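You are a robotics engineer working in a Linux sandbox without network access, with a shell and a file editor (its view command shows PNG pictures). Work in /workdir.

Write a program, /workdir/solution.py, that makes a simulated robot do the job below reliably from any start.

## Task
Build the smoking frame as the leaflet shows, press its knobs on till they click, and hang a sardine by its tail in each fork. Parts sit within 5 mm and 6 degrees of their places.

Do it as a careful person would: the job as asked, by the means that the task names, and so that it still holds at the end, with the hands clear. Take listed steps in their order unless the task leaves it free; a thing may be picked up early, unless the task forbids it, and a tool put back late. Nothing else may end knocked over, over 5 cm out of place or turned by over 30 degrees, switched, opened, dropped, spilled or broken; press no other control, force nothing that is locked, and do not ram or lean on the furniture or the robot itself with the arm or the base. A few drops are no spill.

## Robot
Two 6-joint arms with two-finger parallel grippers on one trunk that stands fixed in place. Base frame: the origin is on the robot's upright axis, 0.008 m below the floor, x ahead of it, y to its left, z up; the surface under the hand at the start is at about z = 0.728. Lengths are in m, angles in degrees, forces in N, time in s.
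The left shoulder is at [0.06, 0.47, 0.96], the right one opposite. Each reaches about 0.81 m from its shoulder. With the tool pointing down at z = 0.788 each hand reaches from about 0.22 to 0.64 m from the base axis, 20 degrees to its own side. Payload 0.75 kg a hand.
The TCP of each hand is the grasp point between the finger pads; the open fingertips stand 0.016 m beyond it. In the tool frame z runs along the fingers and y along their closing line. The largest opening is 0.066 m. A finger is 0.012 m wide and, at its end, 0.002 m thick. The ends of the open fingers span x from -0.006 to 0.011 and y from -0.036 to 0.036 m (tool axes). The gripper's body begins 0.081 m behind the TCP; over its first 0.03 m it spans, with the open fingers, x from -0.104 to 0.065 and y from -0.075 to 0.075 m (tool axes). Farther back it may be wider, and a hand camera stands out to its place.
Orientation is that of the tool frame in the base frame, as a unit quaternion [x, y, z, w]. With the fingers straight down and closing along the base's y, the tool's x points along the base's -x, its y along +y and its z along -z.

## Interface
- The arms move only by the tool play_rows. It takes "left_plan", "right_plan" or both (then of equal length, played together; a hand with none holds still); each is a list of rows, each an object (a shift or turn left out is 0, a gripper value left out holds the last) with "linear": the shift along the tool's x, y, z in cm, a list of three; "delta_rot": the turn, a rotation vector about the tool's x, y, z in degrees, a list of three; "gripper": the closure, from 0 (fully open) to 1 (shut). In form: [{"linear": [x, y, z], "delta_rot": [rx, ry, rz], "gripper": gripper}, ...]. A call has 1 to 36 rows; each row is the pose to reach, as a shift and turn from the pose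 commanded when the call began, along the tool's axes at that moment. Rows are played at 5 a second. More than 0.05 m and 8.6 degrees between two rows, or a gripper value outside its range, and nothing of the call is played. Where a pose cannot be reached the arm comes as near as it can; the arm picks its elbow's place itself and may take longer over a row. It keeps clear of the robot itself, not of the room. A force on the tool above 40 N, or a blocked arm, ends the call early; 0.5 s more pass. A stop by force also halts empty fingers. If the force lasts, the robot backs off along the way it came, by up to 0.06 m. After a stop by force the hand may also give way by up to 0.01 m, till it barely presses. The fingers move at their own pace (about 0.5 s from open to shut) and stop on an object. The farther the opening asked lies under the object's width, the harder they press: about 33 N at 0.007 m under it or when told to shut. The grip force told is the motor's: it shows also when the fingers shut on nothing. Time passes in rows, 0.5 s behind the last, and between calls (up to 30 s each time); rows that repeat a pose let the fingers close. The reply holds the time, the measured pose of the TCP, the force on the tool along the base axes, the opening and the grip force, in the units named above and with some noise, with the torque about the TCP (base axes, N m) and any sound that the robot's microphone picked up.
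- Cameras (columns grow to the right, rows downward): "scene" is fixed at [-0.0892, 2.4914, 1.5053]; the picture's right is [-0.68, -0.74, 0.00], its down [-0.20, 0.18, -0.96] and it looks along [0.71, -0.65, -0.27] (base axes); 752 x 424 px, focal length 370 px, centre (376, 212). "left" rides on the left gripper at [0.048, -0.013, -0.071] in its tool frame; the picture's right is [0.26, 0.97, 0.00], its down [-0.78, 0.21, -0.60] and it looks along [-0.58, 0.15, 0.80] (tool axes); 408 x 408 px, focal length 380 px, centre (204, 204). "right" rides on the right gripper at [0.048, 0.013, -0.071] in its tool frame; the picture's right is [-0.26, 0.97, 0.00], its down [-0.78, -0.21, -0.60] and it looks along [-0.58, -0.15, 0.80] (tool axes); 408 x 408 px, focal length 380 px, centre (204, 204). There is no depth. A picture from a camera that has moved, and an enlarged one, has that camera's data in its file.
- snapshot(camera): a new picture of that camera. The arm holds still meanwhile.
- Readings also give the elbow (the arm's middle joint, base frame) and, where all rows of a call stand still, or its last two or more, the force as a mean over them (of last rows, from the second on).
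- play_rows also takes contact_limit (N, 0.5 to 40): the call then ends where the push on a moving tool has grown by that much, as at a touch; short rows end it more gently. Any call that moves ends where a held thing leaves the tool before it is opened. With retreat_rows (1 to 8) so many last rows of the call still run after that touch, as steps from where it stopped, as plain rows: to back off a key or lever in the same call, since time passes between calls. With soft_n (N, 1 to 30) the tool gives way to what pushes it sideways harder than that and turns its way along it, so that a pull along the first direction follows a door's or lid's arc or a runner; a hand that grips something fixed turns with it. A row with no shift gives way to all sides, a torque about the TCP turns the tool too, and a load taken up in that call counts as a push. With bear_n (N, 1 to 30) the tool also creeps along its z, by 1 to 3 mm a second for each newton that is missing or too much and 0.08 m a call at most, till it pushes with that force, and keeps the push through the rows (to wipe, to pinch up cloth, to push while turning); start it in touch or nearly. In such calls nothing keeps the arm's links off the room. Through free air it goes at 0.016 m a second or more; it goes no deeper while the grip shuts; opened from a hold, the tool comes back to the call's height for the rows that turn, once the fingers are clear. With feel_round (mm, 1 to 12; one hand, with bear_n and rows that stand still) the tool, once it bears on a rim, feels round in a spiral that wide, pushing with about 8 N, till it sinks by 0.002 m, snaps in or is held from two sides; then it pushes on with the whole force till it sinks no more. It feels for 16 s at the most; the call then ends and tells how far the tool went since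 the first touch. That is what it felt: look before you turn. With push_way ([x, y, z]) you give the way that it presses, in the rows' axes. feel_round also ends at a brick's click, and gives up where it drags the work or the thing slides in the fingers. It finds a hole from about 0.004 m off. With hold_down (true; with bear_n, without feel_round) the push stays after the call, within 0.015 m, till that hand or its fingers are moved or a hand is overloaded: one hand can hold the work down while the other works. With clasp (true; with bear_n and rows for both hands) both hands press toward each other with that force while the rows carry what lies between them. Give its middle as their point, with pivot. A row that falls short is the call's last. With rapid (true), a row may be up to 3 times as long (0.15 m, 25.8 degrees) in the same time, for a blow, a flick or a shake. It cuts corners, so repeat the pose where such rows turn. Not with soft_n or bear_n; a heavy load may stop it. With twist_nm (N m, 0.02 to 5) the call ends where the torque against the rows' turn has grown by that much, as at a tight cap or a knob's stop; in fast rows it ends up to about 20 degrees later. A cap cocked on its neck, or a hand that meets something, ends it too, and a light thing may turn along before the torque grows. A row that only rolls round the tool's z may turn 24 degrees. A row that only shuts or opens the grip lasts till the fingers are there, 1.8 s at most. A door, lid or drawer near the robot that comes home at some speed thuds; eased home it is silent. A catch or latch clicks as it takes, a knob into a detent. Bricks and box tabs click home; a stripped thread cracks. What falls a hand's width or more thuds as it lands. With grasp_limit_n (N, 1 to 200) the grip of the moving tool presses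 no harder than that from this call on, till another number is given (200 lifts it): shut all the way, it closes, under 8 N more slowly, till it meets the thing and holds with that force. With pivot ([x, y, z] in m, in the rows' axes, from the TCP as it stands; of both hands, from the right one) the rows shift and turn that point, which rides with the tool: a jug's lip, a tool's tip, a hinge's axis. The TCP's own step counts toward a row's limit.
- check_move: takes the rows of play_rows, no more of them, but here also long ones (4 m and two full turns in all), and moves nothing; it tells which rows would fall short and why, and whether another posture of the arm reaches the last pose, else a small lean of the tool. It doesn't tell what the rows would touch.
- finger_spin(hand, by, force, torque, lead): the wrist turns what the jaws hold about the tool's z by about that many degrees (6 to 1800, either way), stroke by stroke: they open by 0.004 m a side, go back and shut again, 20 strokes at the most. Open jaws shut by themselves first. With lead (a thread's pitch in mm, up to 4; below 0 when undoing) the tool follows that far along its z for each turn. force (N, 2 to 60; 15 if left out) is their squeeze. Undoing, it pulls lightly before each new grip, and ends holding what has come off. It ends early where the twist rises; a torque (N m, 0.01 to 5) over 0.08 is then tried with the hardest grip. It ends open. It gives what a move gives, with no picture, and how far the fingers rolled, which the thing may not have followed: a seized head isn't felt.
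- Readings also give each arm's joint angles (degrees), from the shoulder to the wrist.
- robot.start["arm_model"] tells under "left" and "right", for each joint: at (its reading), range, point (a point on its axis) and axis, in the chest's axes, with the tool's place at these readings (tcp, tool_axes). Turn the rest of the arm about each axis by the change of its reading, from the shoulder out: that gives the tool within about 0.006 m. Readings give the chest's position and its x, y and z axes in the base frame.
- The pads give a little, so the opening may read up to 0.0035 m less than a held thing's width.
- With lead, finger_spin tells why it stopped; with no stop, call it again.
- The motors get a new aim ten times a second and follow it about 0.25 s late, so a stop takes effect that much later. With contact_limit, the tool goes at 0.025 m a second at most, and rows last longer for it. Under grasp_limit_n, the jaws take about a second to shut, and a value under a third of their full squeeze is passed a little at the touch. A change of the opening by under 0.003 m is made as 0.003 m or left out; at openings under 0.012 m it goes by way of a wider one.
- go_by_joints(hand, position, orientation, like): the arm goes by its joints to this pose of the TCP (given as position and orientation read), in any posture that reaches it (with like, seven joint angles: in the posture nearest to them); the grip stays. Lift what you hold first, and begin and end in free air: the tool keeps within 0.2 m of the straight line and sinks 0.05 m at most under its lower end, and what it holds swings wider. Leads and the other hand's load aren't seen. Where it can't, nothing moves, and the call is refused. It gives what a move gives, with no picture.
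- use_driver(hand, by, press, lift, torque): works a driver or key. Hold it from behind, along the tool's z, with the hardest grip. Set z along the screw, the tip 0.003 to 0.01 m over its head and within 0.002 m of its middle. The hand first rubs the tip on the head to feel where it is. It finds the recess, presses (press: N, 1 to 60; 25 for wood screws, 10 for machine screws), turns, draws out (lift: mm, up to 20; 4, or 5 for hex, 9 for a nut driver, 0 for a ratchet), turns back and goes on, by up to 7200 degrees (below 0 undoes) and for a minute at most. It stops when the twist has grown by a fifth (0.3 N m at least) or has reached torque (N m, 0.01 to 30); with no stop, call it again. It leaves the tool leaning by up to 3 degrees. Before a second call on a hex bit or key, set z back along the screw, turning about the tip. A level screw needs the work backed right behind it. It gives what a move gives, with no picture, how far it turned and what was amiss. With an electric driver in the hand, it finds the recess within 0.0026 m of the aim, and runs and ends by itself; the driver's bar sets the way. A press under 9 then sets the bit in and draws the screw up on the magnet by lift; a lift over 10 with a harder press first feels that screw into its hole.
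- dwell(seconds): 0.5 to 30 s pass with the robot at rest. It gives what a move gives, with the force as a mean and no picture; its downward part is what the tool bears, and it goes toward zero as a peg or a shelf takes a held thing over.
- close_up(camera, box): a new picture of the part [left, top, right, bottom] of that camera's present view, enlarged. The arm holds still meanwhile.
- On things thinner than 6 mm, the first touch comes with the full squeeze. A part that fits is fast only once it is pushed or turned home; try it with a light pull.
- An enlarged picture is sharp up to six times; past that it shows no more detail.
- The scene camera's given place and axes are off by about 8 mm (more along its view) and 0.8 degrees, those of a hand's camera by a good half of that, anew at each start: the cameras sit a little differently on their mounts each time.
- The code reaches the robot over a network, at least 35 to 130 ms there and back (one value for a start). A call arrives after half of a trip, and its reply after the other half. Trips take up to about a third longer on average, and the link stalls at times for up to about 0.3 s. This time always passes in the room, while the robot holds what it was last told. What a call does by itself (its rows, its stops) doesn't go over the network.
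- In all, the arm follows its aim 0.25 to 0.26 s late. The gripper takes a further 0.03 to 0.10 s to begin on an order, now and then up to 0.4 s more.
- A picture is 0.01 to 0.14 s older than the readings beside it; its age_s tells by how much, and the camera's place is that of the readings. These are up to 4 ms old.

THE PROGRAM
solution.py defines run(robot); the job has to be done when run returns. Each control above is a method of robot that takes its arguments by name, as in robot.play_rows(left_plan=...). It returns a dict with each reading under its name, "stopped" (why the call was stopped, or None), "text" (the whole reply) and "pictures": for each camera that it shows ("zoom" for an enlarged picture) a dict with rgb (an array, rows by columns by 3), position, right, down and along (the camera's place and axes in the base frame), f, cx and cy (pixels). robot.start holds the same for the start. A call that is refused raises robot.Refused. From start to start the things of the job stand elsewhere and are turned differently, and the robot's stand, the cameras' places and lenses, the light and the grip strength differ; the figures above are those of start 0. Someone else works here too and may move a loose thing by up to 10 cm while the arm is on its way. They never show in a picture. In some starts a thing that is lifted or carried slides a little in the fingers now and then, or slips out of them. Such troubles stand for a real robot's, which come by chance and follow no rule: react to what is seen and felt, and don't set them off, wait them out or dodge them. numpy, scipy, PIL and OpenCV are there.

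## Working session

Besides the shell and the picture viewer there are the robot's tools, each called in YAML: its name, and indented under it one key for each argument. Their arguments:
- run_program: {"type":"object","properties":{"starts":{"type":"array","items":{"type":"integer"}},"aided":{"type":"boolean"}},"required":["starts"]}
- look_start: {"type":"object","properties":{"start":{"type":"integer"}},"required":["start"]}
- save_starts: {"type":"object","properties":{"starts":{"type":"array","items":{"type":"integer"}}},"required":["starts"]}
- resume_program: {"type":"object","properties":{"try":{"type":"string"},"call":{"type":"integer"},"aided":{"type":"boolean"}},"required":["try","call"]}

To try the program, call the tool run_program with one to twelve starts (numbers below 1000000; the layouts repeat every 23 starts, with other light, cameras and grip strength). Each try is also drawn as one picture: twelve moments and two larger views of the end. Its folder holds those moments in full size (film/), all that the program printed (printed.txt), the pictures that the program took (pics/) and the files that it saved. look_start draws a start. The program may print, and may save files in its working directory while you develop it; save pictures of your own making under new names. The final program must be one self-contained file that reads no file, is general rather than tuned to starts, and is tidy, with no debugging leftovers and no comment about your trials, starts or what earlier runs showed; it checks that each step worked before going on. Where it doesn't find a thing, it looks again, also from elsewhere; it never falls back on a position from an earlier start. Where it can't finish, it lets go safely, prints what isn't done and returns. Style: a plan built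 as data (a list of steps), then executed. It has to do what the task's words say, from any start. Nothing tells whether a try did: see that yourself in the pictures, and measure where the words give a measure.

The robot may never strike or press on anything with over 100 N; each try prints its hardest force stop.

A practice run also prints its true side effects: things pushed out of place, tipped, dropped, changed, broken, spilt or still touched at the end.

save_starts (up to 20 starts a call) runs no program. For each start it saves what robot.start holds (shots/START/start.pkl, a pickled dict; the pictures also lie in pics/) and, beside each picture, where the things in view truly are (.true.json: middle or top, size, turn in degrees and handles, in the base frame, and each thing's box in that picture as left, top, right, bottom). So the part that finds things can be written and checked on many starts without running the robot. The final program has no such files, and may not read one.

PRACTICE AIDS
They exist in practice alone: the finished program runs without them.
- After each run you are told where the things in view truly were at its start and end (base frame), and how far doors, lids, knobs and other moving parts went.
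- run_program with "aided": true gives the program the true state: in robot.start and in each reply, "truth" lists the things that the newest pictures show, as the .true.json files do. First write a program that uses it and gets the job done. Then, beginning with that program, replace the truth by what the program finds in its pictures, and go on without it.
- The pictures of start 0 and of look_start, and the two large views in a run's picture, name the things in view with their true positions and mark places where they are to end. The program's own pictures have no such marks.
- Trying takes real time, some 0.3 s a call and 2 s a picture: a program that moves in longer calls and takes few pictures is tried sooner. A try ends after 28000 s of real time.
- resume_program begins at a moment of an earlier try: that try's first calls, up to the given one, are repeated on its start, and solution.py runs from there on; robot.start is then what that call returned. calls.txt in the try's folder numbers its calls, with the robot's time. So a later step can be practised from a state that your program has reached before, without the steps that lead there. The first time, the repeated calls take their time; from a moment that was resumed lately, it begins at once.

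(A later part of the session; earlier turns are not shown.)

```bash
cd /workdir && wc -l src/*.py && cat src/i_plan.py
```

```text
   193 src/a_geom.py
   371 src/b_vision.py
   302 src/c_parts.py
   368 src/d_arm.py
   165 src/e_room.py
   341 src/f_survey.py
   228 src/g_eyes.py
   242 src/h_steps.py
   272 src/i_plan.py
   358 src/j_work.py
  2840 total


# ---------------------------------------------------------------------------
# Choosing the arm, the grip and the way for a step
# ---------------------------------------------------------------------------

Option = collections.namedtuple("Option", "cost postures way")
Choice = collections.namedtuple("Choice", "cost arm thing grip pick put", defaults=[None])
BACK_OFF = offset(z=-60)


def lifted(tool):
    """The tool's poses that lift a thing clear."""
    return [shifted(tool, 0.025 * EZ), shifted(tool @ BACK_OFF, 0.025 * EZ)]


class Planner:
    FOOTING = 0.17   # how far from its middle the base rubs on the mat

    def __init__(self, room):
        self.room, self.rng = room, np.random.default_rng(2)
        self.whim = 0   # chance added to costs, so that a step that failed is tried in another way

    @staticmethod
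    def strain(arm, q, margin):
        """How ill a posture suits fine work."""
        return ((20 * DEG / q[4]) ** 6 + (32 * DEG / (q[2] - arm.kin.crank)) ** 4
                + (2 * margin / arm.kin.slack(q)) ** 2 + 2 * (not arm.steady(q)))

    def rate(self, arm, tools, opening, gauge, way=None, margin=4 * DEG):
        """The best postures that take the tool through these poses, or None."""
        options = []
        for q in arm.kin.solutions(tools[0], margin):
            run = [q]
            for T in tools[1:]:
                q = arm.kin.nearest(T, q, margin)
                if q is None or np.abs(q - run[-1]).max() > 50 * DEG or q[4] * run[0][4] < 0:
                    break
                run.append(q)
            else:
                options.append(Option(max(self.strain(arm, q, margin) for q in run) + 0.1 * (q[3] ** 2 + q[5] ** 2), run, way))
        best = min(options, key=lambda option: option.cost, default=None)
        if best is None or best.cost > 15:
            return None
        balls = np.vstack([self.room.balls(arm, q, opening) for q in best.postures])
        swelling = (gauge(balls) / balls[:, 3]).min()
        if swelling < 0.15:
            return None
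        return best._replace(cost=best.cost + 5 * max(1 - swelling, 0) ** 2 + self.whim * self.rng.random())

    def lift(self, arm, where, grip, gauge):
        """How the arm takes a thing up from this pose with a grip, or lays it down there; None if it can't."""
        tool = where @ grip.tool
        if tool[2, 2] > -0.45 or abs(tool[2, 1]) > 0.7:
            return None
        option = self.rate(arm, [tool @ BACK_OFF, tool] + lifted(tool), grip.opening, gauge, where)
        return option and option._replace(cost=option.cost + grip.cost + 6 * tool[2, 1] ** 2)

    def picks(self, arm, thing):
        """For each grip with which the arm can take the thing up, how."""
        gauge = self.room.gauge(without=[thing])
        options = {k: self.lift(arm, thing.pose, grip, gauge) for k, grip in enumerate(thing.kind.grips)}
        return {k: option for k, option in options.items() if option}

    def putting(self, arm, step):
        """A function that tells how the arm can put a thing in its place with a grip, if it can."""
        place, gauge, known = step.place(), self.room.gauge(without=[arm.held, step.thing]), {}

        def best(grip):
            options = []
            for way in (way for way in step.ways if way.facing * (way.core[0][1] @ grip.tool[:, 2]) >= 0):
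                tools = [place @ T @ grip.tool for T in way.path]
                key = (tools[0].round(4) + 0.0).tobytes()
                if key not in known:
                    known[key] = self.rate(arm, tools + [tools[-1] @ BACK_OFF], grip.opening, gauge)
                if known[key]:
                    options.append(known[key]._replace(cost=known[key].cost + way.cost, way=way))
            return min(options, key=lambda option: option.cost, default=None)
        return best

    def table(self, steps, things):
        """For each step and each thing, the best choice or None."""
        choices = [[[] for _ in things] for _ in steps]
        for arm in self.room.arms:
            picks = [self.picks(arm, thing) for thing in things]
            for step, row in zip(steps, choices):
                putting = self.putting(arm, step)
                puts = {k: putting(step.kind.grips[k]) for k in set().union(*picks)}
                for thing, options, cell in zip(things, picks, row):
                    cell += [Choice(pick.cost + puts[k].cost, arm, thing, step.kind.grips[k], pick, puts[k])
                             for k, pick in options.items() if puts[k]]
        return [[min(cell, key=lambda choice: choice.cost, default=None) for cell in row] for row in choices]

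    def match(self, steps, things):
        """Share the things out among the steps; for each step, its thing and the choice, if there is one."""
        table = self.table(steps[:len(things)], things)
        _, order = optimize.linear_sum_assignment([[choice.cost if choice else 100 for choice in row] for row in table])
        return [(step, things[k], row[k]) for step, row, k in zip(steps, table, order)]

    def puts(self, step):
        """The cost, the arm and the grip of each way to put a thing in its place, the best one first."""
        return sorted(((put.cost + grip.cost, arm, grip) for arm in self.room.arms
                       for grip, put in zip(step.kind.grips, map(self.putting(arm, step), step.kind.grips)) if put),
                      key=lambda way: way[0])

    def pressing(self, knob):
        """How to bring shut fingers over a knob."""
        gauge, choices = self.room.gauge(), []
        for arm, grip in itertools.product(self.room.arms, knob_presses()):
            option = self.rate(arm, [knob.pose @ grip.tool @ BACK_OFF, knob.pose @ grip.tool], 0, gauge)
            if option:
                choices.append(Choice(option.cost + grip.cost, arm, knob, grip, option))
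        if not choices:
            raise Trouble("no hand reaches the knob")
        return min(choices, key=lambda choice: choice.cost)

    def holds(self, thing):
        """Each way in which a hand can take the thing up."""
        return [Choice(pick.cost, arm, thing, thing.kind.grips[k], pick) for arm in self.room.arms for k, pick in self.picks(arm, thing).items()]

    def roundabout(self, step, things, limit):
        """How to take up one of the things so that it can be handed over for the step, or None."""
        for thing in things:
            if (holds := self.holds(thing)) and (relay := self.relay(step, holds, limit)):
                return relay[0]
        return None

    def hemmed_in(self, frame):
        """The things that no hand will take up once the posts stand."""
        things = self.room.things
        self.room.things = things + [Thing(POST, step.place()) for step in frame.steps if step.kind is POST]
        found = [thing for thing in things if thing.kind in (TROUGH, KNOB, SARDINE) and not self.holds(thing)]
        self.room.things = things
        return found

    def bite(self, sardine, grip, tool):
        """How far the worse fingertip reaches below the place where its pad would touch the sardine, mm."""
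        x, across = grip.tool[0, 3] / MM, tool[:3, 1] @ sardine.pose[:3, 1:3] * (1, FLATNESS)
        touch = girth(x) * unit(across) * (1, FLATNESS)
        return min(sardine.point(x, *side * touch)[2] - apply(tool, [(edge * MM, side * grip.width / 2, 16 * MM) for edge in (-2, 8)])[:, 2].min()
                   for side in (1, -1)) / MM

    def handles(self, thing):
        """Each grip by which a thing can be drawn, with how the thing is moved by the fingers' shutting."""
        if thing.kind is not SARDINE:
            return [(grip, np.eye(4)) for grip in thing.kind.handles]
        level, found = thing.level, []
        for grip in SARDINE.handles:
            tool = shifted(level @ grip.tool, grip.tool[0, 3] * thing.pose[2, 0] * EZ)
            bite = self.bite(thing, grip, shifted(tool, -min(self.room.headroom(tool, grip.width + 5 * MM), 0) * EZ))
            if bite > -2:
                tool = shifted(tool, max(2 * MM - self.room.headroom(tool, grip.opening), 0) * EZ)
                skew = math.atan(-grip.tool[0, 1] / grip.tool[1, 1])
                found.append((grip._replace(tool=inv(thing.pose) @ tool, cost=grip.cost + max(3 - bite, 0) ** 2 / 2),
                              turned(level, EZ * skew, thing.point(55 * np.sign(grip.tool[0, 3]), 0, 0)) @ inv(thing.pose)))
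        return found

    def tracks(self, parts, start, point):
        """The ways, as poses a centimetre apart, on which the first of some joined parts slides when this point of it is drawn."""
        thing = parts[0]
        blocks = self.room.blocks(parts + self.room.all(BOARD) * (thing.kind is SARDINE))
        rim = thing.kind.shape.outline(apply(inv(thing.pose), 9 * EZ))[0][::12]
        least = np.minimum(distances(blocks, apply(thing.pose, rim)) - MM, 8 * MM)
        for heading in SPINS:
            track, pull = [start], 0.01 * heading[:3, 0]
            while len(track) < 18:
                across = np.cross(EZ, track[-1][:3, :3] @ point)
                turn = across @ pull / (across @ across + self.FOOTING ** 2) if thing.kind is BASE else 0
                where = shifted(turned(track[-1], EZ * turn, apply(track[-1], point)), pull)
                points = apply(where, rim)
                if np.any(distances(blocks, points) < least) or distances(self.room.mat, points).max() > 0:
                    break
                track = track + [where]
                if len(track) > 3 and len(track) % 2 == 0:
                    yield track

    def drag(self, parts, fault):
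        """How to slide some joined parts so that the fault of the first one's pose gets much smaller, or None.

        A sardine is held clear of the boards' edges meanwhile, and is tipped over at the end if it doesn't lie flat.
        """
        thing, best, tracks = parts[0], None, {}
        rise = (self.room.table + 0.03 - thing.pose[2, 3]) * EZ * (thing.kind is SARDINE)
        endings = [[spin(EX, way * angle) for angle in (10, 20, 30)] for way in (1, -1)] if abs((thing.pose - thing.level)[2, 1]) > 0.5 else [[]]
        rate = functools.partial(self.rate, margin=1.5 * DEG)
        for part, arm in itertools.product(parts, self.room.arms):
            gauge, free = self.room.gauge(without=[part]), self.room.gauge(without=parts)
            for grip, swing in self.handles(part) if part is thing or part.kind is POST else ():
                tool = part.pose @ grip.tool
                start = tool[2, 2] < -0.4 and rate(arm, [tool @ BACK_OFF, tool], grip.opening, gauge)
                if not start:
                    continue
                local = inv(swing @ thing.pose) @ tool
                point = apply(local, vec(2.5, 0, 9) * MM).round(2) * (thing.kind is BASE)
                key = (*point, *swing[:2].round(3).ravel())
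                if key not in tracks:
                    tracks[key] = sorted(((fault(track[-1]) + len(track) / 5, track) for track in self.tracks(parts, swing @ thing.pose, point)
                                          if fault(track[-1]) < fault(thing.level) - 3), key=lambda pair: pair[0])
                for (cost, track), ending in itertools.product(tracks[key], endings):
                    if best and cost + grip.cost + start.cost > best.cost:
                        break
                    tools = [shifted(where @ local, rise) for where in track + [track[-1] @ T for T in ending]]
                    option = rate(arm, [tool @ BACK_OFF] + tools[1:-1:2] + [tools[-1], tools[-1] @ BACK_OFF], grip.opening, free)
                    cost += grip.cost + max(start.cost, option.cost) if option else math.inf
                    if cost < (best.cost if best else math.inf):
                        best = Choice(cost, arm, part, grip, option._replace(way=[inv(tool) @ T for T in tools]))
        return best

    def draw_nearer(self, things):
        """How to slide the nearest of these things that no hand can take up to where one can, or None."""
        room, shoulders = self.room, [arm.kin.shoulder for arm in self.room.arms]
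        marks = vec((-70, 0, 0), (30, 0, 0), (-20, 30, 0), (-20, -30, 0)) * MM
        for thing in sorted(things, key=lambda thing: cdist([thing.middle], shoulders).min()):
            tools = np.array([grip.tool for grip in thing.kind.grips if (thing.level @ grip.tool)[2, 2] < -0.8]).reshape(-1, 4, 4)
            wrists = tools[:, :3, 3] - tools[:, :3, 2] * room.arms[0].kin.hand
            blocks = room.blocks([thing] + room.all(BOARD))

            def fault(where):
                astride = any(len({board.covers(mark) for mark in apply(where, marks)}) > 1 for board in room.all(BOARD))
                return (200 * max(cdist(apply(where, wrists), shoulders).min(initial=1) - 0.55, 0)
                        + 100 * max(0.03 - distances(blocks, apply(where, marks)).min(), 0)
                        + 6 * astride + 6 * (gap(where, thing.pose)[0] < 0.025))
            if not self.holds(thing) and (choice := self.drag([thing], fault)):
                return choice
        return None

    def bring_round(self, frame):
        """How to slide the frame to lie across the way ahead: near if its forks face the robot, else with room to reach through it."""
        base = frame.base
        ends = vec((SOCKET_X, 0, 0), (-SOCKET_X, 0, 0)) * MM
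        x, yaw = (0.545, 90) if base.pose[1, 0] > 0.6 else (0.44, -90)
        goal = apply(flat_pose(x, *base.pose[1:3, 3], yaw * DEG), ends)
        return self.drag(frame.whole(), lambda where: 200 * norm(((apply(where, ends) - goal) * (1, 0.5, 0)).ravel()))

    def landings(self, thing):
        """Poses in which the thing can be laid on the mat with room round it, the nearer ones first."""
        room, rng, chart = self.room, np.random.default_rng(3), Chart((0.1, -1.1), (1.1, 1.1), 0.005)
        free = np.minimum(chart.distances(room.blocks([thing]), room.table + 0.01), -chart.distances(room.mat, room.table) - 0.01)
        spots = rng.uniform((0.25, -0.7, 0), (0.75, 0.7, 2 * math.pi), (60000, 3))
        found = []
        for rest in thing.kind.rests[:2]:
            x, y, _, radius = thing.balls(rest).T
            balls = (spots[:, :1] + 1j * spots[:, 1:2]) + (x + 1j * y) * np.exp(1j * spots[:, 2:])
            fits = spots[(chart.at(free, np.dstack([balls.real, balls.imag])) - radius).min(1) > 0.015]
            _, unlike = np.unique((fits / (0.03, 0.04, 20 * DEG)).round(), axis=0, return_index=True)
            found += [flat_pose(x, y, room.table, yaw) @ rest for x, y, yaw in fits[unlike]]
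        return sorted(found, key=lambda where: norm(where[:2, 3] - (0.3, 0)) + 0.15 * rng.random())

    def aside(self, arm):
        """How the arm lays what it holds down near the robot, or None."""
        gauge, grip = self.room.gauge(without=[arm.held]), arm.held.grip
        options = (self.lift(arm, where, grip, gauge) for where in self.landings(arm.held))
        return next((option for option in options if option and option.cost < grip.cost + 3), None)

    def relay(self, step, holds, limit=math.inf):
        """The best of these holds on a thing and how to lay it down, for a hand to put it in its place at less than the limit; or None."""
        thing, found = holds[0].thing, []
        gauge = self.room.gauge(without=[thing])
        onward = [way for way in self.puts(step) if way[0] < limit]
        holds = sorted(holds, key=lambda hold: hold.cost)
        for where in self.landings(thing) if onward else []:
            ups = ((cost, self.lift(arm, where, grip, gauge)) for cost, arm, grip in onward)
            up = next((2 * cost + option.cost for cost, option in ups if option), None)
            for hold in holds if up else []:
                turn = min(step.kind.turns, key=lambda T: (where @ T @ hold.grip.tool)[2, 2])
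                down = self.lift(hold.arm, where @ turn, hold.grip, gauge)
                if down:
                    found.append((hold.cost + down.cost + up, hold, down))
                    break
            if len(found) >= 25:
                break
        return min(found, key=lambda way: way[0])[1:] if found else None
```

```bash
cd /workdir && cat src/e_room.py && cat exp/t56.py
```

```text
# ---------------------------------------------------------------------------
# The room: what the arms have to keep clear of, and ways through it
# ---------------------------------------------------------------------------

def gripper_balls():
    """Balls (x, y, z, radius, share of the opening) that cover the gripper in the tool's frame."""
    balls = []
    for side in (1, -1):
        for xs, y, z, r in (((-1, 3, 7.4), 0.8, 15, 1.1), ((-1.5, 7), 2.5, 10, 2.1), ((-3, 7), 4.8, 2, 3.5),
                            ((-6, 8), 7.8, -9, 5.5), ((-9, 8), 12.5, -25, 8.5), ((-15, 12), 16, -42, 11),
                            ((-19, 0, 18), 18, -58, 12), ((-10, 8), 18, -76, 13)):
            balls += [(x, side * y, z, r, side * 500) for x in xs]
    balls += [(x, y, -100, 20, 0) for x in (-15, 12) for y in (-58, -29, 0, 29, 58)]
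    balls += [(-84, y, z, 22, 0) for y in (-8, 8) for z in (-105, -130)]
    balls += [(-50, 0, -135, 25, 0), (0, 0, -140, 38, 0), (0, 0, -195, 42, 0), (54, -13, -80, 15, 0), (54, 13, -80, 15, 0)]
    return np.array(balls, float) * MM


def block(T, low, high):
    """An obstacle: a box given by two corners (mm) in the frame T."""
    low, high = vec(*low) * MM, vec(*high) * MM
    return inv(T @ pose((low + high) / 2)), np.abs(high - low) / 2


def distances(blocks, points):
    """How far each point is from the nearest of the blocks; below zero inside one."""
    frames, halves = blocks
    x, y, z = (np.abs(frames[:, k, :3] @ points.T + frames[:, k, 3:]) - halves[:, k, None] for k in range(3))
    outside = np.maximum(x, 0) ** 2 + np.maximum(y, 0) ** 2 + np.maximum(z, 0) ** 2
    return np.sqrt(outside.min(0)) + np.minimum(np.maximum(np.maximum(x, y), z).min(0), 0)


def bundle(blocks):
    return [np.array(part) for part in zip(*blocks)]


class Room:
    GRIPPER = gripper_balls()
    TRUNK_FRONT, TRUNK_TOP = 0.185, 0.838
    TRUNK = [block(pose((TRUNK_FRONT, 0, TRUNK_TOP)), (-580, -620, -63), (0, 620, 0)),
             block(np.eye(4), (-300, -90, 833), (-90, 90, 1600))]
    CLUTTER = 0.03   # a thing of this height may lie anywhere

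    def __init__(self, arms):
        self.arms = arms
        self.table = 0.722
        self.things, self.mat = [], None
        self.unknown = self.unseen(-2000, 2000)
        self.rng = np.random.default_rng(0)

    def unseen(self, right, left, near=0):
        """Obstacles that stand for an unknown part of the table (mm): low things in front and tall ones behind."""
        return [block(pose(self.table * EZ), (max(x, near), right, 0), (2000, left, height)) for x, height in ((0, 80), (590, 280))]

    def all(self, kind):
        return [thing for thing in self.things if thing.kind is kind]

    def other(self, arm):
        return next(a for a in self.arms if a is not arm)

    def holder(self):
        return next((arm for arm in self.arms if arm.held), None)

    def hand_balls(self, tool, width):
        centres = self.GRIPPER[:, :3] + np.outer(self.GRIPPER[:, 4], EY) * width
        return np.column_stack([apply(tool, centres), self.GRIPPER[:, 3]])

    def headroom(self, tool, width):
        """How far the hand is above the mat and the boards."""
        balls = self.hand_balls(tool, width)
        boards = bundle(self.unknown + [b for board in self.all(BOARD) for b in board.blocks()])
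        over = distances(boards, balls[:, :3] * (1, 1, 0) + (self.table + 5 * MM) * EZ) < balls[:, 3] + 2 * MM
        return (balls[:, 2] - balls[:, 3] - self.table - BOARD_HEIGHT * MM * over).min()

    def balls(self, arm, q, width, load=None):
        tool, points, _ = arm.kin.chain(q)
        links = np.vstack([np.linspace(points[1], points[2], 7)[2:], np.linspace(points[2], points[3], 9)[1:]])
        balls = [self.hand_balls(tool, width), np.column_stack([links, np.full(len(links), 0.042)])]
        if load is not None:
            balls.append(np.column_stack([apply(tool, load[:, :3]), load[:, 3]]))
        return np.vstack(balls)

    def blocks(self, without):
        return bundle(self.TRUNK + self.unknown + [b for t in self.things if t not in without for b in t.blocks()])

    def gauge(self, arm=None, without=(), floor=0.0):
        """A function that tells how much room each of some balls has; with an arm, the other arm counts."""
        blocks = self.blocks(without)
        if arm is not None:
            other = self.other(arm)
            rival = np.vstack([self.balls(other, q, other.width) for q in [other.q] + other.bound_for])

        def room(balls):
            distance = np.minimum(distances(blocks, balls[:, :3]), balls[:, 2] - self.table - floor)
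            if arm is not None:
                distance = np.minimum(distance, (cdist(balls[:, :3], rival[:, :3]) - rival[:, 3]).min(1) - 0.02)
            return distance - balls[:, 3]
        return room


class Route:
    """The search for postures that lead an arm, with what it holds, through free air to a goal."""

    MARGIN = 0.03
    BACKMOST = -45 * DEG                  # how far a shoulder may lean back
    STRAIGHTEST = 40 * DEG                # how far an elbow may stretch
    SWING = vec(1, 1, 1, 0.5, 0.5, 0.4)   # how much each joint moves the hand

    def __init__(self, room, arm, goal):
        self.room, self.arm, self.rng = room, arm, room.rng
        self.gauge = room.gauge(arm, [arm.held], Room.CLUTTER)
        self.load = arm.held.load() if arm.held else np.zeros((0, 4))
        self.start, self.goal = arm.q, goal
        self.ends = [(q, self.clearance(q) - 2 * MM) for q in (self.start, goal)]

    def clearance(self, q):
        balls = self.room.balls(self.arm, q, self.arm.width if self.arm.held else Arm.OPEN, self.load)
        links, load = np.split(balls[len(Room.GRIPPER):], [len(balls) - len(Room.GRIPPER) - len(self.load)])
        return min(self.gauge(balls).min(), cdist(links[:, :3], load[:, :3]).min(initial=1) - 0.05)

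    def free(self, a, b):
        """Whether the way between two postures has room; near a tight end, it only has to lead out."""
        steps = np.linspace(b, a, 2 + int(np.abs((b - a) * self.SWING).max() / DEG))
        return all(self.clearance(q) >= min([self.MARGIN] + [has + 0.04 * np.abs(q - end).max() for end, has in self.ends])
                   for q in [b, *self.rng.permutation(steps[1:])])

    def allows(self, q):
        return (q is not None and self.arm.kin.slack(q) > 5 * DEG and abs(q[4]) > 15 * DEG
                and q[1] > self.BACKMOST and q[2] > self.STRAIGHTEST)

    def escapes(self, q):
        """Postures above and behind this one."""
        T, kin = self.arm.kin.forward(q), self.arm.kin
        inward = unit((kin.shoulder - T[:3, 3]) * (1, 1, 0))
        return [kin.nearest(shifted(T, by * way), q) for by in (0.05, 0.1, 0.2) for way in (EZ, EZ + inward, -T[:3, 2])]

    def find(self):
        """Grow a tree of ways from each end till two meet; None if they don't."""
        if self.free(self.start, self.goal):
            return [self.goal]
        trees = [[self.start]], [[self.goal]]
        first = [q for pair in zip(self.escapes(self.start), self.escapes(self.goal)) for q in pair]
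        for k in range(2500):
            tree, facing = trees[k % 2], trees[1 - k % 2]
            q = first[k] if k < len(first) else (
                tree[self.rng.integers(len(tree))][-1] + self.rng.normal(size=6) * self.rng.uniform(2, 20) * DEG / self.SWING)
            if not self.allows(q):
                continue
            near, far = (min(ways, key=lambda way: norm((way[-1] - q) * self.SWING)) for ways in (tree, facing))
            if self.free(near[-1], q):
                tree.append(near + [q])
                if self.free(far[-1], q):
                    way = near + [q] + far[::-1]
                    return self.shortened(way[::-1] if k % 2 else way)
                if len(tree) > 150:
                    break
        return None

    def shortened(self, way):
        if len(way) == 1:
            return []
        k = next(k for k in range(len(way) - 1, 0, -1) if k == 1 or self.free(way[0], way[k]))
        return [way[k]] + self.shortened(way[k:])
exec(open('/workdir/exp/state.py').read())
J=job('029_start11',126);P=J.planner;R=J.room;t=time.time()
h=P.hemmed_in(J.frame);print([(t.kind.name,t.middle) for t in h],time.time()-t);print([len(P.holds(t)) for t in R.all(POST)+R.all(BAR)])
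c=P.draw_nearer(h[:1]);print(say(c));T=c.thing.pose@c.grip.tool;c.thing.pose=T@c.pick.way[-1]@inv(c.grip.tool);print(c.thing.middle,len(P.holds(c.thing)),[(t.kind.name,t.middle) for t in P.hemmed_in(J.frame)])
J=job('029_start2',695);P=J.planner;R=J.room
f=[t for t in R.all(SARDINE) if t.pose[1,3]<-.2][0];f.pose=flat_pose(.553,-.206,.753,55*DEG)@spin(EX,90);print(say(P.draw_nearer([f])))
```

```bash
cd /workdir && cat src/j_work.py
```

```text
# ---------------------------------------------------------------------------
# Doing the steps
# ---------------------------------------------------------------------------

class Job:
    TRIES = 14
    LOOKS = (0.5, 0), (0.44, 0.3), (0.36, 0.8)   # for each look, the score that counts as seen and how much wider it is

    def __init__(self, robot):
        self.eyes = Finder(robot)
        self.room = self.eyes.room
        self.planner = Planner(self.room)
        self.frame = Frame()
        self.lost = []
        self.errand, self.fumbles = None, 0   # the choice by which the held thing was taken, and how often it was offered up

    def reach(self, choice):
        """Bring the fingers to a thing, after a last look at it; returns the tool's pose there."""
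        arm, thing, grip = choice.arm, choice.thing, choice.grip
        self.eyes.park(self.room.other(arm))
        self.eyes.travel(arm, choice.pick.postures[0])
        built_in = thing in self.frame.whole()
        fit = self.eyes.measure([arm.snapshot()], thing, pose((thing.pose @ grip.tool)[:3, 3]), (3, 3, 0.7, 0, 0, 1.5), keep=built_in)
        if norm(fit.x[:3]) > (10 if built_in else 7) * MM:
            raise Lost(thing) if built_in or fit.score < 0.6 else Trouble("it lies elsewhere")
        tool = fit.pose @ grip.tool
        arm.way_out = [tool @ BACK_OFF]
        arm.line(tool @ offset(z=-20), grip=grip.opening)
        arm.settle(tool @ offset(z=-20), frame=tool[:3, :3])
        arm.line(tool, step=0.005)
        arm.settle(tool, (1.5, 1, 1), (1.5, 1.5, 1.5), frame=tool[:3, :3], tries=2)
        return tool

    def gather(self, arm, grip, tool):
        """Narrow the fingers on a sardine by stages, while their tips come down to where it lies."""
        widths = np.linspace(grip.opening, grip.width + 5 * MM, 4)
        for wider, width in zip(widths, [*widths[1:], widths[-1]]):
            sink = min(self.room.headroom(tool, wider), self.room.headroom(tool, width), 12 * MM) + (-MM if wider > width else MM)
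            arm.line(shifted(tool, -sink * EZ), grip=width, free=False, grasp_limit_n=SARDINE.squeeze)

    def slide(self, choice, parts):
        """Draw some joined parts over the table."""
        arm, grip = choice.arm, choice.grip
        print('  slide', arm.side, choice.thing.kind.name, round(choice.cost, 1), (grip.tool[:3, 3] / MM).round(), np.arcsin(grip.tool[2, :2]) / DEG, (choice.pick.postures[1] / DEG).round(), 'call', self.eyes.robot.n)  # DEBUG
        tool = self.reach(choice)
        if choice.thing.kind is SARDINE:
            self.gather(arm, grip, tool)
        self.lost.append(parts[0])
        arm.shut(choice.thing.kind.squeeze)
        before = arm.tool
        if arm.width > 0.4 * grip.width - MM:
            arm.haul([before @ T for T in choice.pick.way])
        change = flat_pose(*arm.tool[:2, 3], 0, yaw_of(arm.tool @ inv(before))) @ flat_pose(*-before[:2, 3], 0, 0)
        for part in parts:
            part.pose = change @ part.pose
        print('  slid', parts[0].pose[:3, 3], yaw_of(parts[0].pose) / DEG)  # DEBUG
        arm.way_out = [arm.tool @ BACK_OFF]
        arm.open(grip.opening)
        arm.withdraw()

    def draw(self, choice):
        """Slide a loose thing as planned, or as a closer look at it suggests."""
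        if self.eyes.inspect(choice.thing) < 0.42:
            raise Lost(choice.thing)
        self.slide(self.planner.draw_nearer([choice.thing]) or choice, [choice.thing])

    def take(self, choice):
        """Grip a thing and lift it."""
        arm, thing = choice.arm, choice.thing
        tool = self.reach(choice)
        arm.held, thing.grip, self.errand, self.fumbles = thing, choice.grip, choice, 0
        arm.shut(thing.kind.squeeze)
        arm.check_hold()
        arm.line(*lifted(tool))
        arm.way_out = []

    def clear(self, step):
        """Bring forward a thing that the posts would bar the way to."""
        if arm := self.room.holder():
            self.set_down(arm, self.planner.aside(arm) or self.errand.pick)
        things = self.planner.hemmed_in(self.frame) if step.tries < 8 else []
        if holds := [hold for thing in things for hold in self.planner.holds(thing)]:
            self.take(min(holds, key=lambda hold: hold.cost))
        elif drag := self.planner.draw_nearer([thing for thing in things if thing.kind is TROUGH]):
            self.draw(drag)
        else:
            step.done = True

    def awkward(self, steps, choice):
        """Whether the frame should stand elsewhere for these steps, while it can still be slid."""
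        if steps[0].kind is POST:
            return abs(self.frame.base.pose[0, 0]) > 0.45
        if steps[0].kind is BAR:
            return not choice or choice.cost > 6
        return not self.frame.parts(SARDINE) and not all(any(cost < 6.5 for cost, _, _ in self.planner.puts(step)) for step in steps)

    def fetch(self, step):
        """Take up a thing for the step or, where the hands don't reach, slide it or the frame nearer."""
        planner, frame = self.planner, self.frame
        steps = [other for other in frame.steps if other.kind is step.kind and not other.thing]
        things = [thing for thing in self.room.all(step.kind) if thing not in frame.whole()]
        if not things:
            self.eyes.complete()
            raise Missing(f"no {step.kind.name} was at hand")
        pairs = planner.match(steps, things)
        handiest, _, choice = next((pair for pair in pairs if pair[2]), pairs[0])
        step.x, handiest.x = handiest.x, step.x
        if self.awkward(steps, choice) and (drag := planner.bring_round(frame)):
            self.slide(drag, frame.whole())
            return
        if not choice or choice.put.cost > 4 + step.tries:
            choice = planner.roundabout(step, [thing for _, thing, _ in pairs], choice.put.cost - 2 if choice else math.inf) or choice
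        if choice:
            self.take(choice)
        elif drag := planner.draw_nearer(things):
            self.draw(drag)
        elif not frame.parts(SARDINE) and (drag := planner.bring_round(frame)):
            self.slide(drag, frame.whole())
        else:
            raise Trouble("no hand can bring it")

    def compare(self, watcher, step, thing, expected, sigma):
        """Measure a thing against its place; expected() tells its likely pose and the frame of sigma."""
        used = []
        for least, widening in self.LOOKS:
            spots = [spot + widening * (spot - spot.mean(0)) for spot in step.spots(thing)]
            pictures = self.eyes.photograph(watcher, [thing] + step.mates(), spots, step.rises, used)
            measure = functools.partial(self.eyes.measure, pictures, least=least)
            used += pictures
            try:
                step.sight_place(measure)
                thing.pose, frame = expected()
                return measure(thing, frame, sigma)
            except Lost as lost:
                missing = lost.thing
        raise Lost(missing)

    def observe(self, arm, step):
        """Let the other hand's camera find how the held thing stands to its place."""
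        arm.check_hold()
        thing = arm.held
        thing.pose = arm.tool @ inv(thing.grip.tool)
        self.compare(self.room.other(arm), step, thing, lambda: (thing.pose, arm.tool @ offset(z=10)), step.slip)
        thing.grip = thing.grip._replace(tool=inv(thing.pose) @ arm.tool)

    @staticmethod
    def feel_toward(arm, start, end):
        """Go on in short stages; False if something stands in the way."""
        stages = math.ceil(gap(start, end)[0] / 0.011)
        for k in range(stages):
            goal = between(start, end, (k + 1) / stages)
            arm.line(goal, step=0.0025, free=False)
            lag = (goal - arm.tool)[:3, 3] @ unit((end - start)[:3, 3])
            print('   lag', round(lag / MM, 1), ((goal - arm.tool)[:3, 3] / MM).round(1), arm.force)  # DEBUG
            if lag > 5 * MM:
                return False
        return True

    def put(self, arm, step, option):
        """Bring the held thing into its place."""
        thing, way = arm.held, option.way
        tools = functools.partial(step.tools, thing=thing)
        self.eyes.travel(arm, option.postures[0])
        arm.bound_for = option.postures
        self.observe(arm, step)
        if np.any(vec(*gap(arm.tool, tools(way.path)[0])) > (15 * MM, 10 * DEG)):
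            raise Trouble("it has shifted in the hand")
        entry = tools(way.entry)
        if entry:
            for tool in entry + tools(way.core)[:1]:
                arm.line(tool)
                arm.way_out.insert(0, tool)
            self.observe(arm, step)
        for _ in range(4):
            hover, gate, end = tools(way.core)
            distance, angle = gap(arm.tool, hover)
            print('  hover off', round(distance / MM, 1), round(angle / DEG, 1))  # DEBUG
            if distance < 8 * MM and angle < 6 * DEG:
                arm.way_out = [gate, hover] + entry[::-1]
                arm.line(hover, gate, step=0.004)
                arm.settle(gate, step.slack, step.twist_slack, apply(inv(thing.grip.tool), vec(*step.tip) * MM), step.place()[:3, :3])
                if self.feel_toward(arm, gate, end):
                    self.observe(arm, step)
                    miss = norm(thing.point(*step.tip) - apply(step.place() @ way.core[-1], vec(*step.tip) * MM))
                    print('  end off', round(miss / MM, 1), vec(*gap(arm.tool, tools(way.core)[-1])) / (MM, DEG))  # DEBUG
                    if miss < 6 * MM:
                        break
                arm.line(gate, free=False)
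            arm.line(hover)
            arm.way_out = entry[::-1]
            self.observe(arm, step)
        else:
            raise Trouble("it does not go in")
        if way.close:
            arm.line(*tools(way.close), step=0.003, turn=2 * DEG, free=False)

    def let_go(self, arm):
        thing = arm.held
        thing.pose = arm.tool @ inv(thing.grip.tool)
        arm.open(thing.grip.opening)
        arm.held, arm.bound_for, arm.way_out = None, [], [arm.tool @ BACK_OFF]
        arm.withdraw()

    def set_down(self, arm, option):
        """Lay the held thing on the mat."""
        tool = option.way @ arm.held.grip.tool
        self.eyes.travel(arm, option.postures[-1])
        arm.way_out = lifted(tool)
        arm.line(lifted(tool)[0], shifted(tool, 11 * MM * EZ))
        self.feel_toward(arm, shifted(tool, 11 * MM * EZ), shifted(tool, MM * EZ))
        self.let_go(arm)

    def confirm(self, step):
        """Look whether a thing that was let go sits in its place."""
        thing = step.thing

        def expected():
            seat = step.seat(thing)
            return seat, pose(apply(seat, vec(*step.tip) * MM), step.place()[:3, :3])
        try:
            miss = self.compare(step.watcher, step, thing, expected, step.play).x[:6] / np.repeat((MM, DEG), 3)
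        except Lost as lost:
            step.thing = None if lost.thing is thing else thing
            raise
        print('  sits', miss.round(1))  # DEBUG
        if np.any(np.abs(miss) > step.allowed):
            step.thing = None
            raise Trouble("it sits askew")
        if step.kind is SARDINE and miss[1] < -5:
            if step.tries < 3 and self.hang_deeper(step):
                return
            thing.pose = step.seat(thing)
        step.done = True

    def hang_deeper(self, step):
        """Grip a sardine that hangs far out on its fork again and carry it inward; False if the hand can't."""
        arm, sardine = self.room.other(step.watcher), step.thing
        option = self.planner.putting(arm, step)(sardine.grip)
        if option:
            tool = self.reach(Choice(0, arm, sardine, sardine.grip, option._replace(postures=option.postures[::-1])))
            arm.held = sardine
            with contextlib.suppress(Trouble):
                arm.shut(SARDINE.squeeze)
                arm.line(shifted(tool, 2 * MM * EZ), *step.tools(option.way.close, sardine), step=0.003, free=False)
            self.let_go(arm)
        return bool(option)

    def attempt(self, step):
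        """Take up a thing for the step and put it in its place or, if that hand can't, hand it over."""
        if not self.room.holder():
            self.fetch(step)
        arm = self.room.holder()
        if not arm:
            return
        thing = arm.held
        self.eyes.park(self.room.other(arm))
        option = self.errand.put and self.planner.putting(arm, step)(thing.grip)
        print('  put', step.x, arm.side, option and (round(option.cost, 1), (option.postures[-2] / DEG).round()), 'call', self.eyes.robot.n)  # DEBUG
        self.fumbles += 1
        if option and self.fumbles % 3:
            self.put(arm, step, option)
            step.thing, step.watcher = thing, self.room.other(arm)
            self.let_go(arm)
            self.frame.reopen(Review)
        else:
            relay = self.planner.relay(step, [self.errand._replace(grip=thing.grip)])
            self.set_down(arm, relay[1] if relay else self.errand.pick)

    def bring(self, step):
        if not step.thing:
            self.attempt(step)
        if step.thing:
            self.confirm(step)

    def press(self, step):
        """Press a knob on with the fingertips till it clicks; one that has clicked before may still be fast."""
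        choice = self.planner.pressing(self.frame.part(KNOB, step.x))
        arm, point = choice.arm, apply(inv(choice.grip.tool), (KNOB_HEIGHT + 6) * MM * EZ)
        print('  press', arm.side, round(choice.cost, 1), (choice.pick.postures[1] / DEG).round())  # DEBUG
        above = self.reach(choice)
        arm.way_out.insert(0, above)
        touching = shifted(above, -8 * MM * EZ)
        arm.line(touching, step=0.003, free=False)
        step.force = arm.press(touching, point, step.force + 9 if step.force else 60) or step.force
        arm.withdraw()
        if not step.force:
            raise Trouble("it did not click")
        step.done = True

    def review(self, step):
        """Have each sardine looked at once more, since hanging one may upset another."""
        self.frame.reopen(HangSardine)
        step.done = True

    def recover(self):
        """Draw the hands back into free air, and find again what has moved or fallen."""
        for arm in self.room.arms:
            arm.bound_for = []
            if arm.held and not arm.holds():
                self.lost.append(arm.held)
                self.let_go(arm)
            arm.withdraw()
        while self.lost:
            thing = self.lost[0]
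            if thing in self.frame.whole():
                group = self.frame.group([self.frame.base] + self.frame.parts(TROUGH))
                group.members = self.frame.whole()
                self.eyes.relocate(group)
                self.frame.move(group.pose, group.members)
            elif not any(arm.held is thing for arm in self.room.arms):
                self.eyes.relocate(thing)
            self.lost = [other for other in self.lost if other is not thing]

    def build(self):
        self.frame.base = self.eyes.survey()
        while self.frame.open_steps():
            step = self.frame.open_steps()[0]
            if step.tries >= self.TRIES:
                raise Trouble(f"{step} keeps failing")
            self.planner.whim = 0.7 * max(step.tries - 1, 0)
            step.tries += 1
            print(step, 'try', step.tries, 'call', self.eyes.robot.n)  # DEBUG
            try:
                self.recover()
                getattr(self, step.action)(step)
            except Trouble as trouble:
                print(f"{step}: {trouble}")
                step.tries += self.TRIES // 3 * isinstance(trouble, Missing)
                if isinstance(trouble, Lost):
                    self.lost.append(trouble.thing.members[0])
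            if step.done:
                step.tries = 0
            if not self.room.holder() and any([arm.hear("pop") for arm in self.room.arms]):
                print("A knob has come loose")
                self.frame.reopen(SetKnob, PressKnob)

    def clear_hands(self):
        """Put back what is still held, and take both hands away."""
        for arm in sorted(self.room.arms, key=lambda arm: bool(arm.held)):
            with contextlib.suppress(Trouble):
                arm.withdraw()
                if arm.held:
                    self.set_down(arm, self.errand.pick)
            with contextlib.suppress(Trouble):
                self.eyes.park(arm)


def run(robot):
    job = Job(robot)
    try:
        job.build()
    except Trouble as trouble:
        print(f"Giving up: {trouble}")
    job.clear_hands()
    for step in job.frame.open_steps():
        print(f"Not done: {step}")
```

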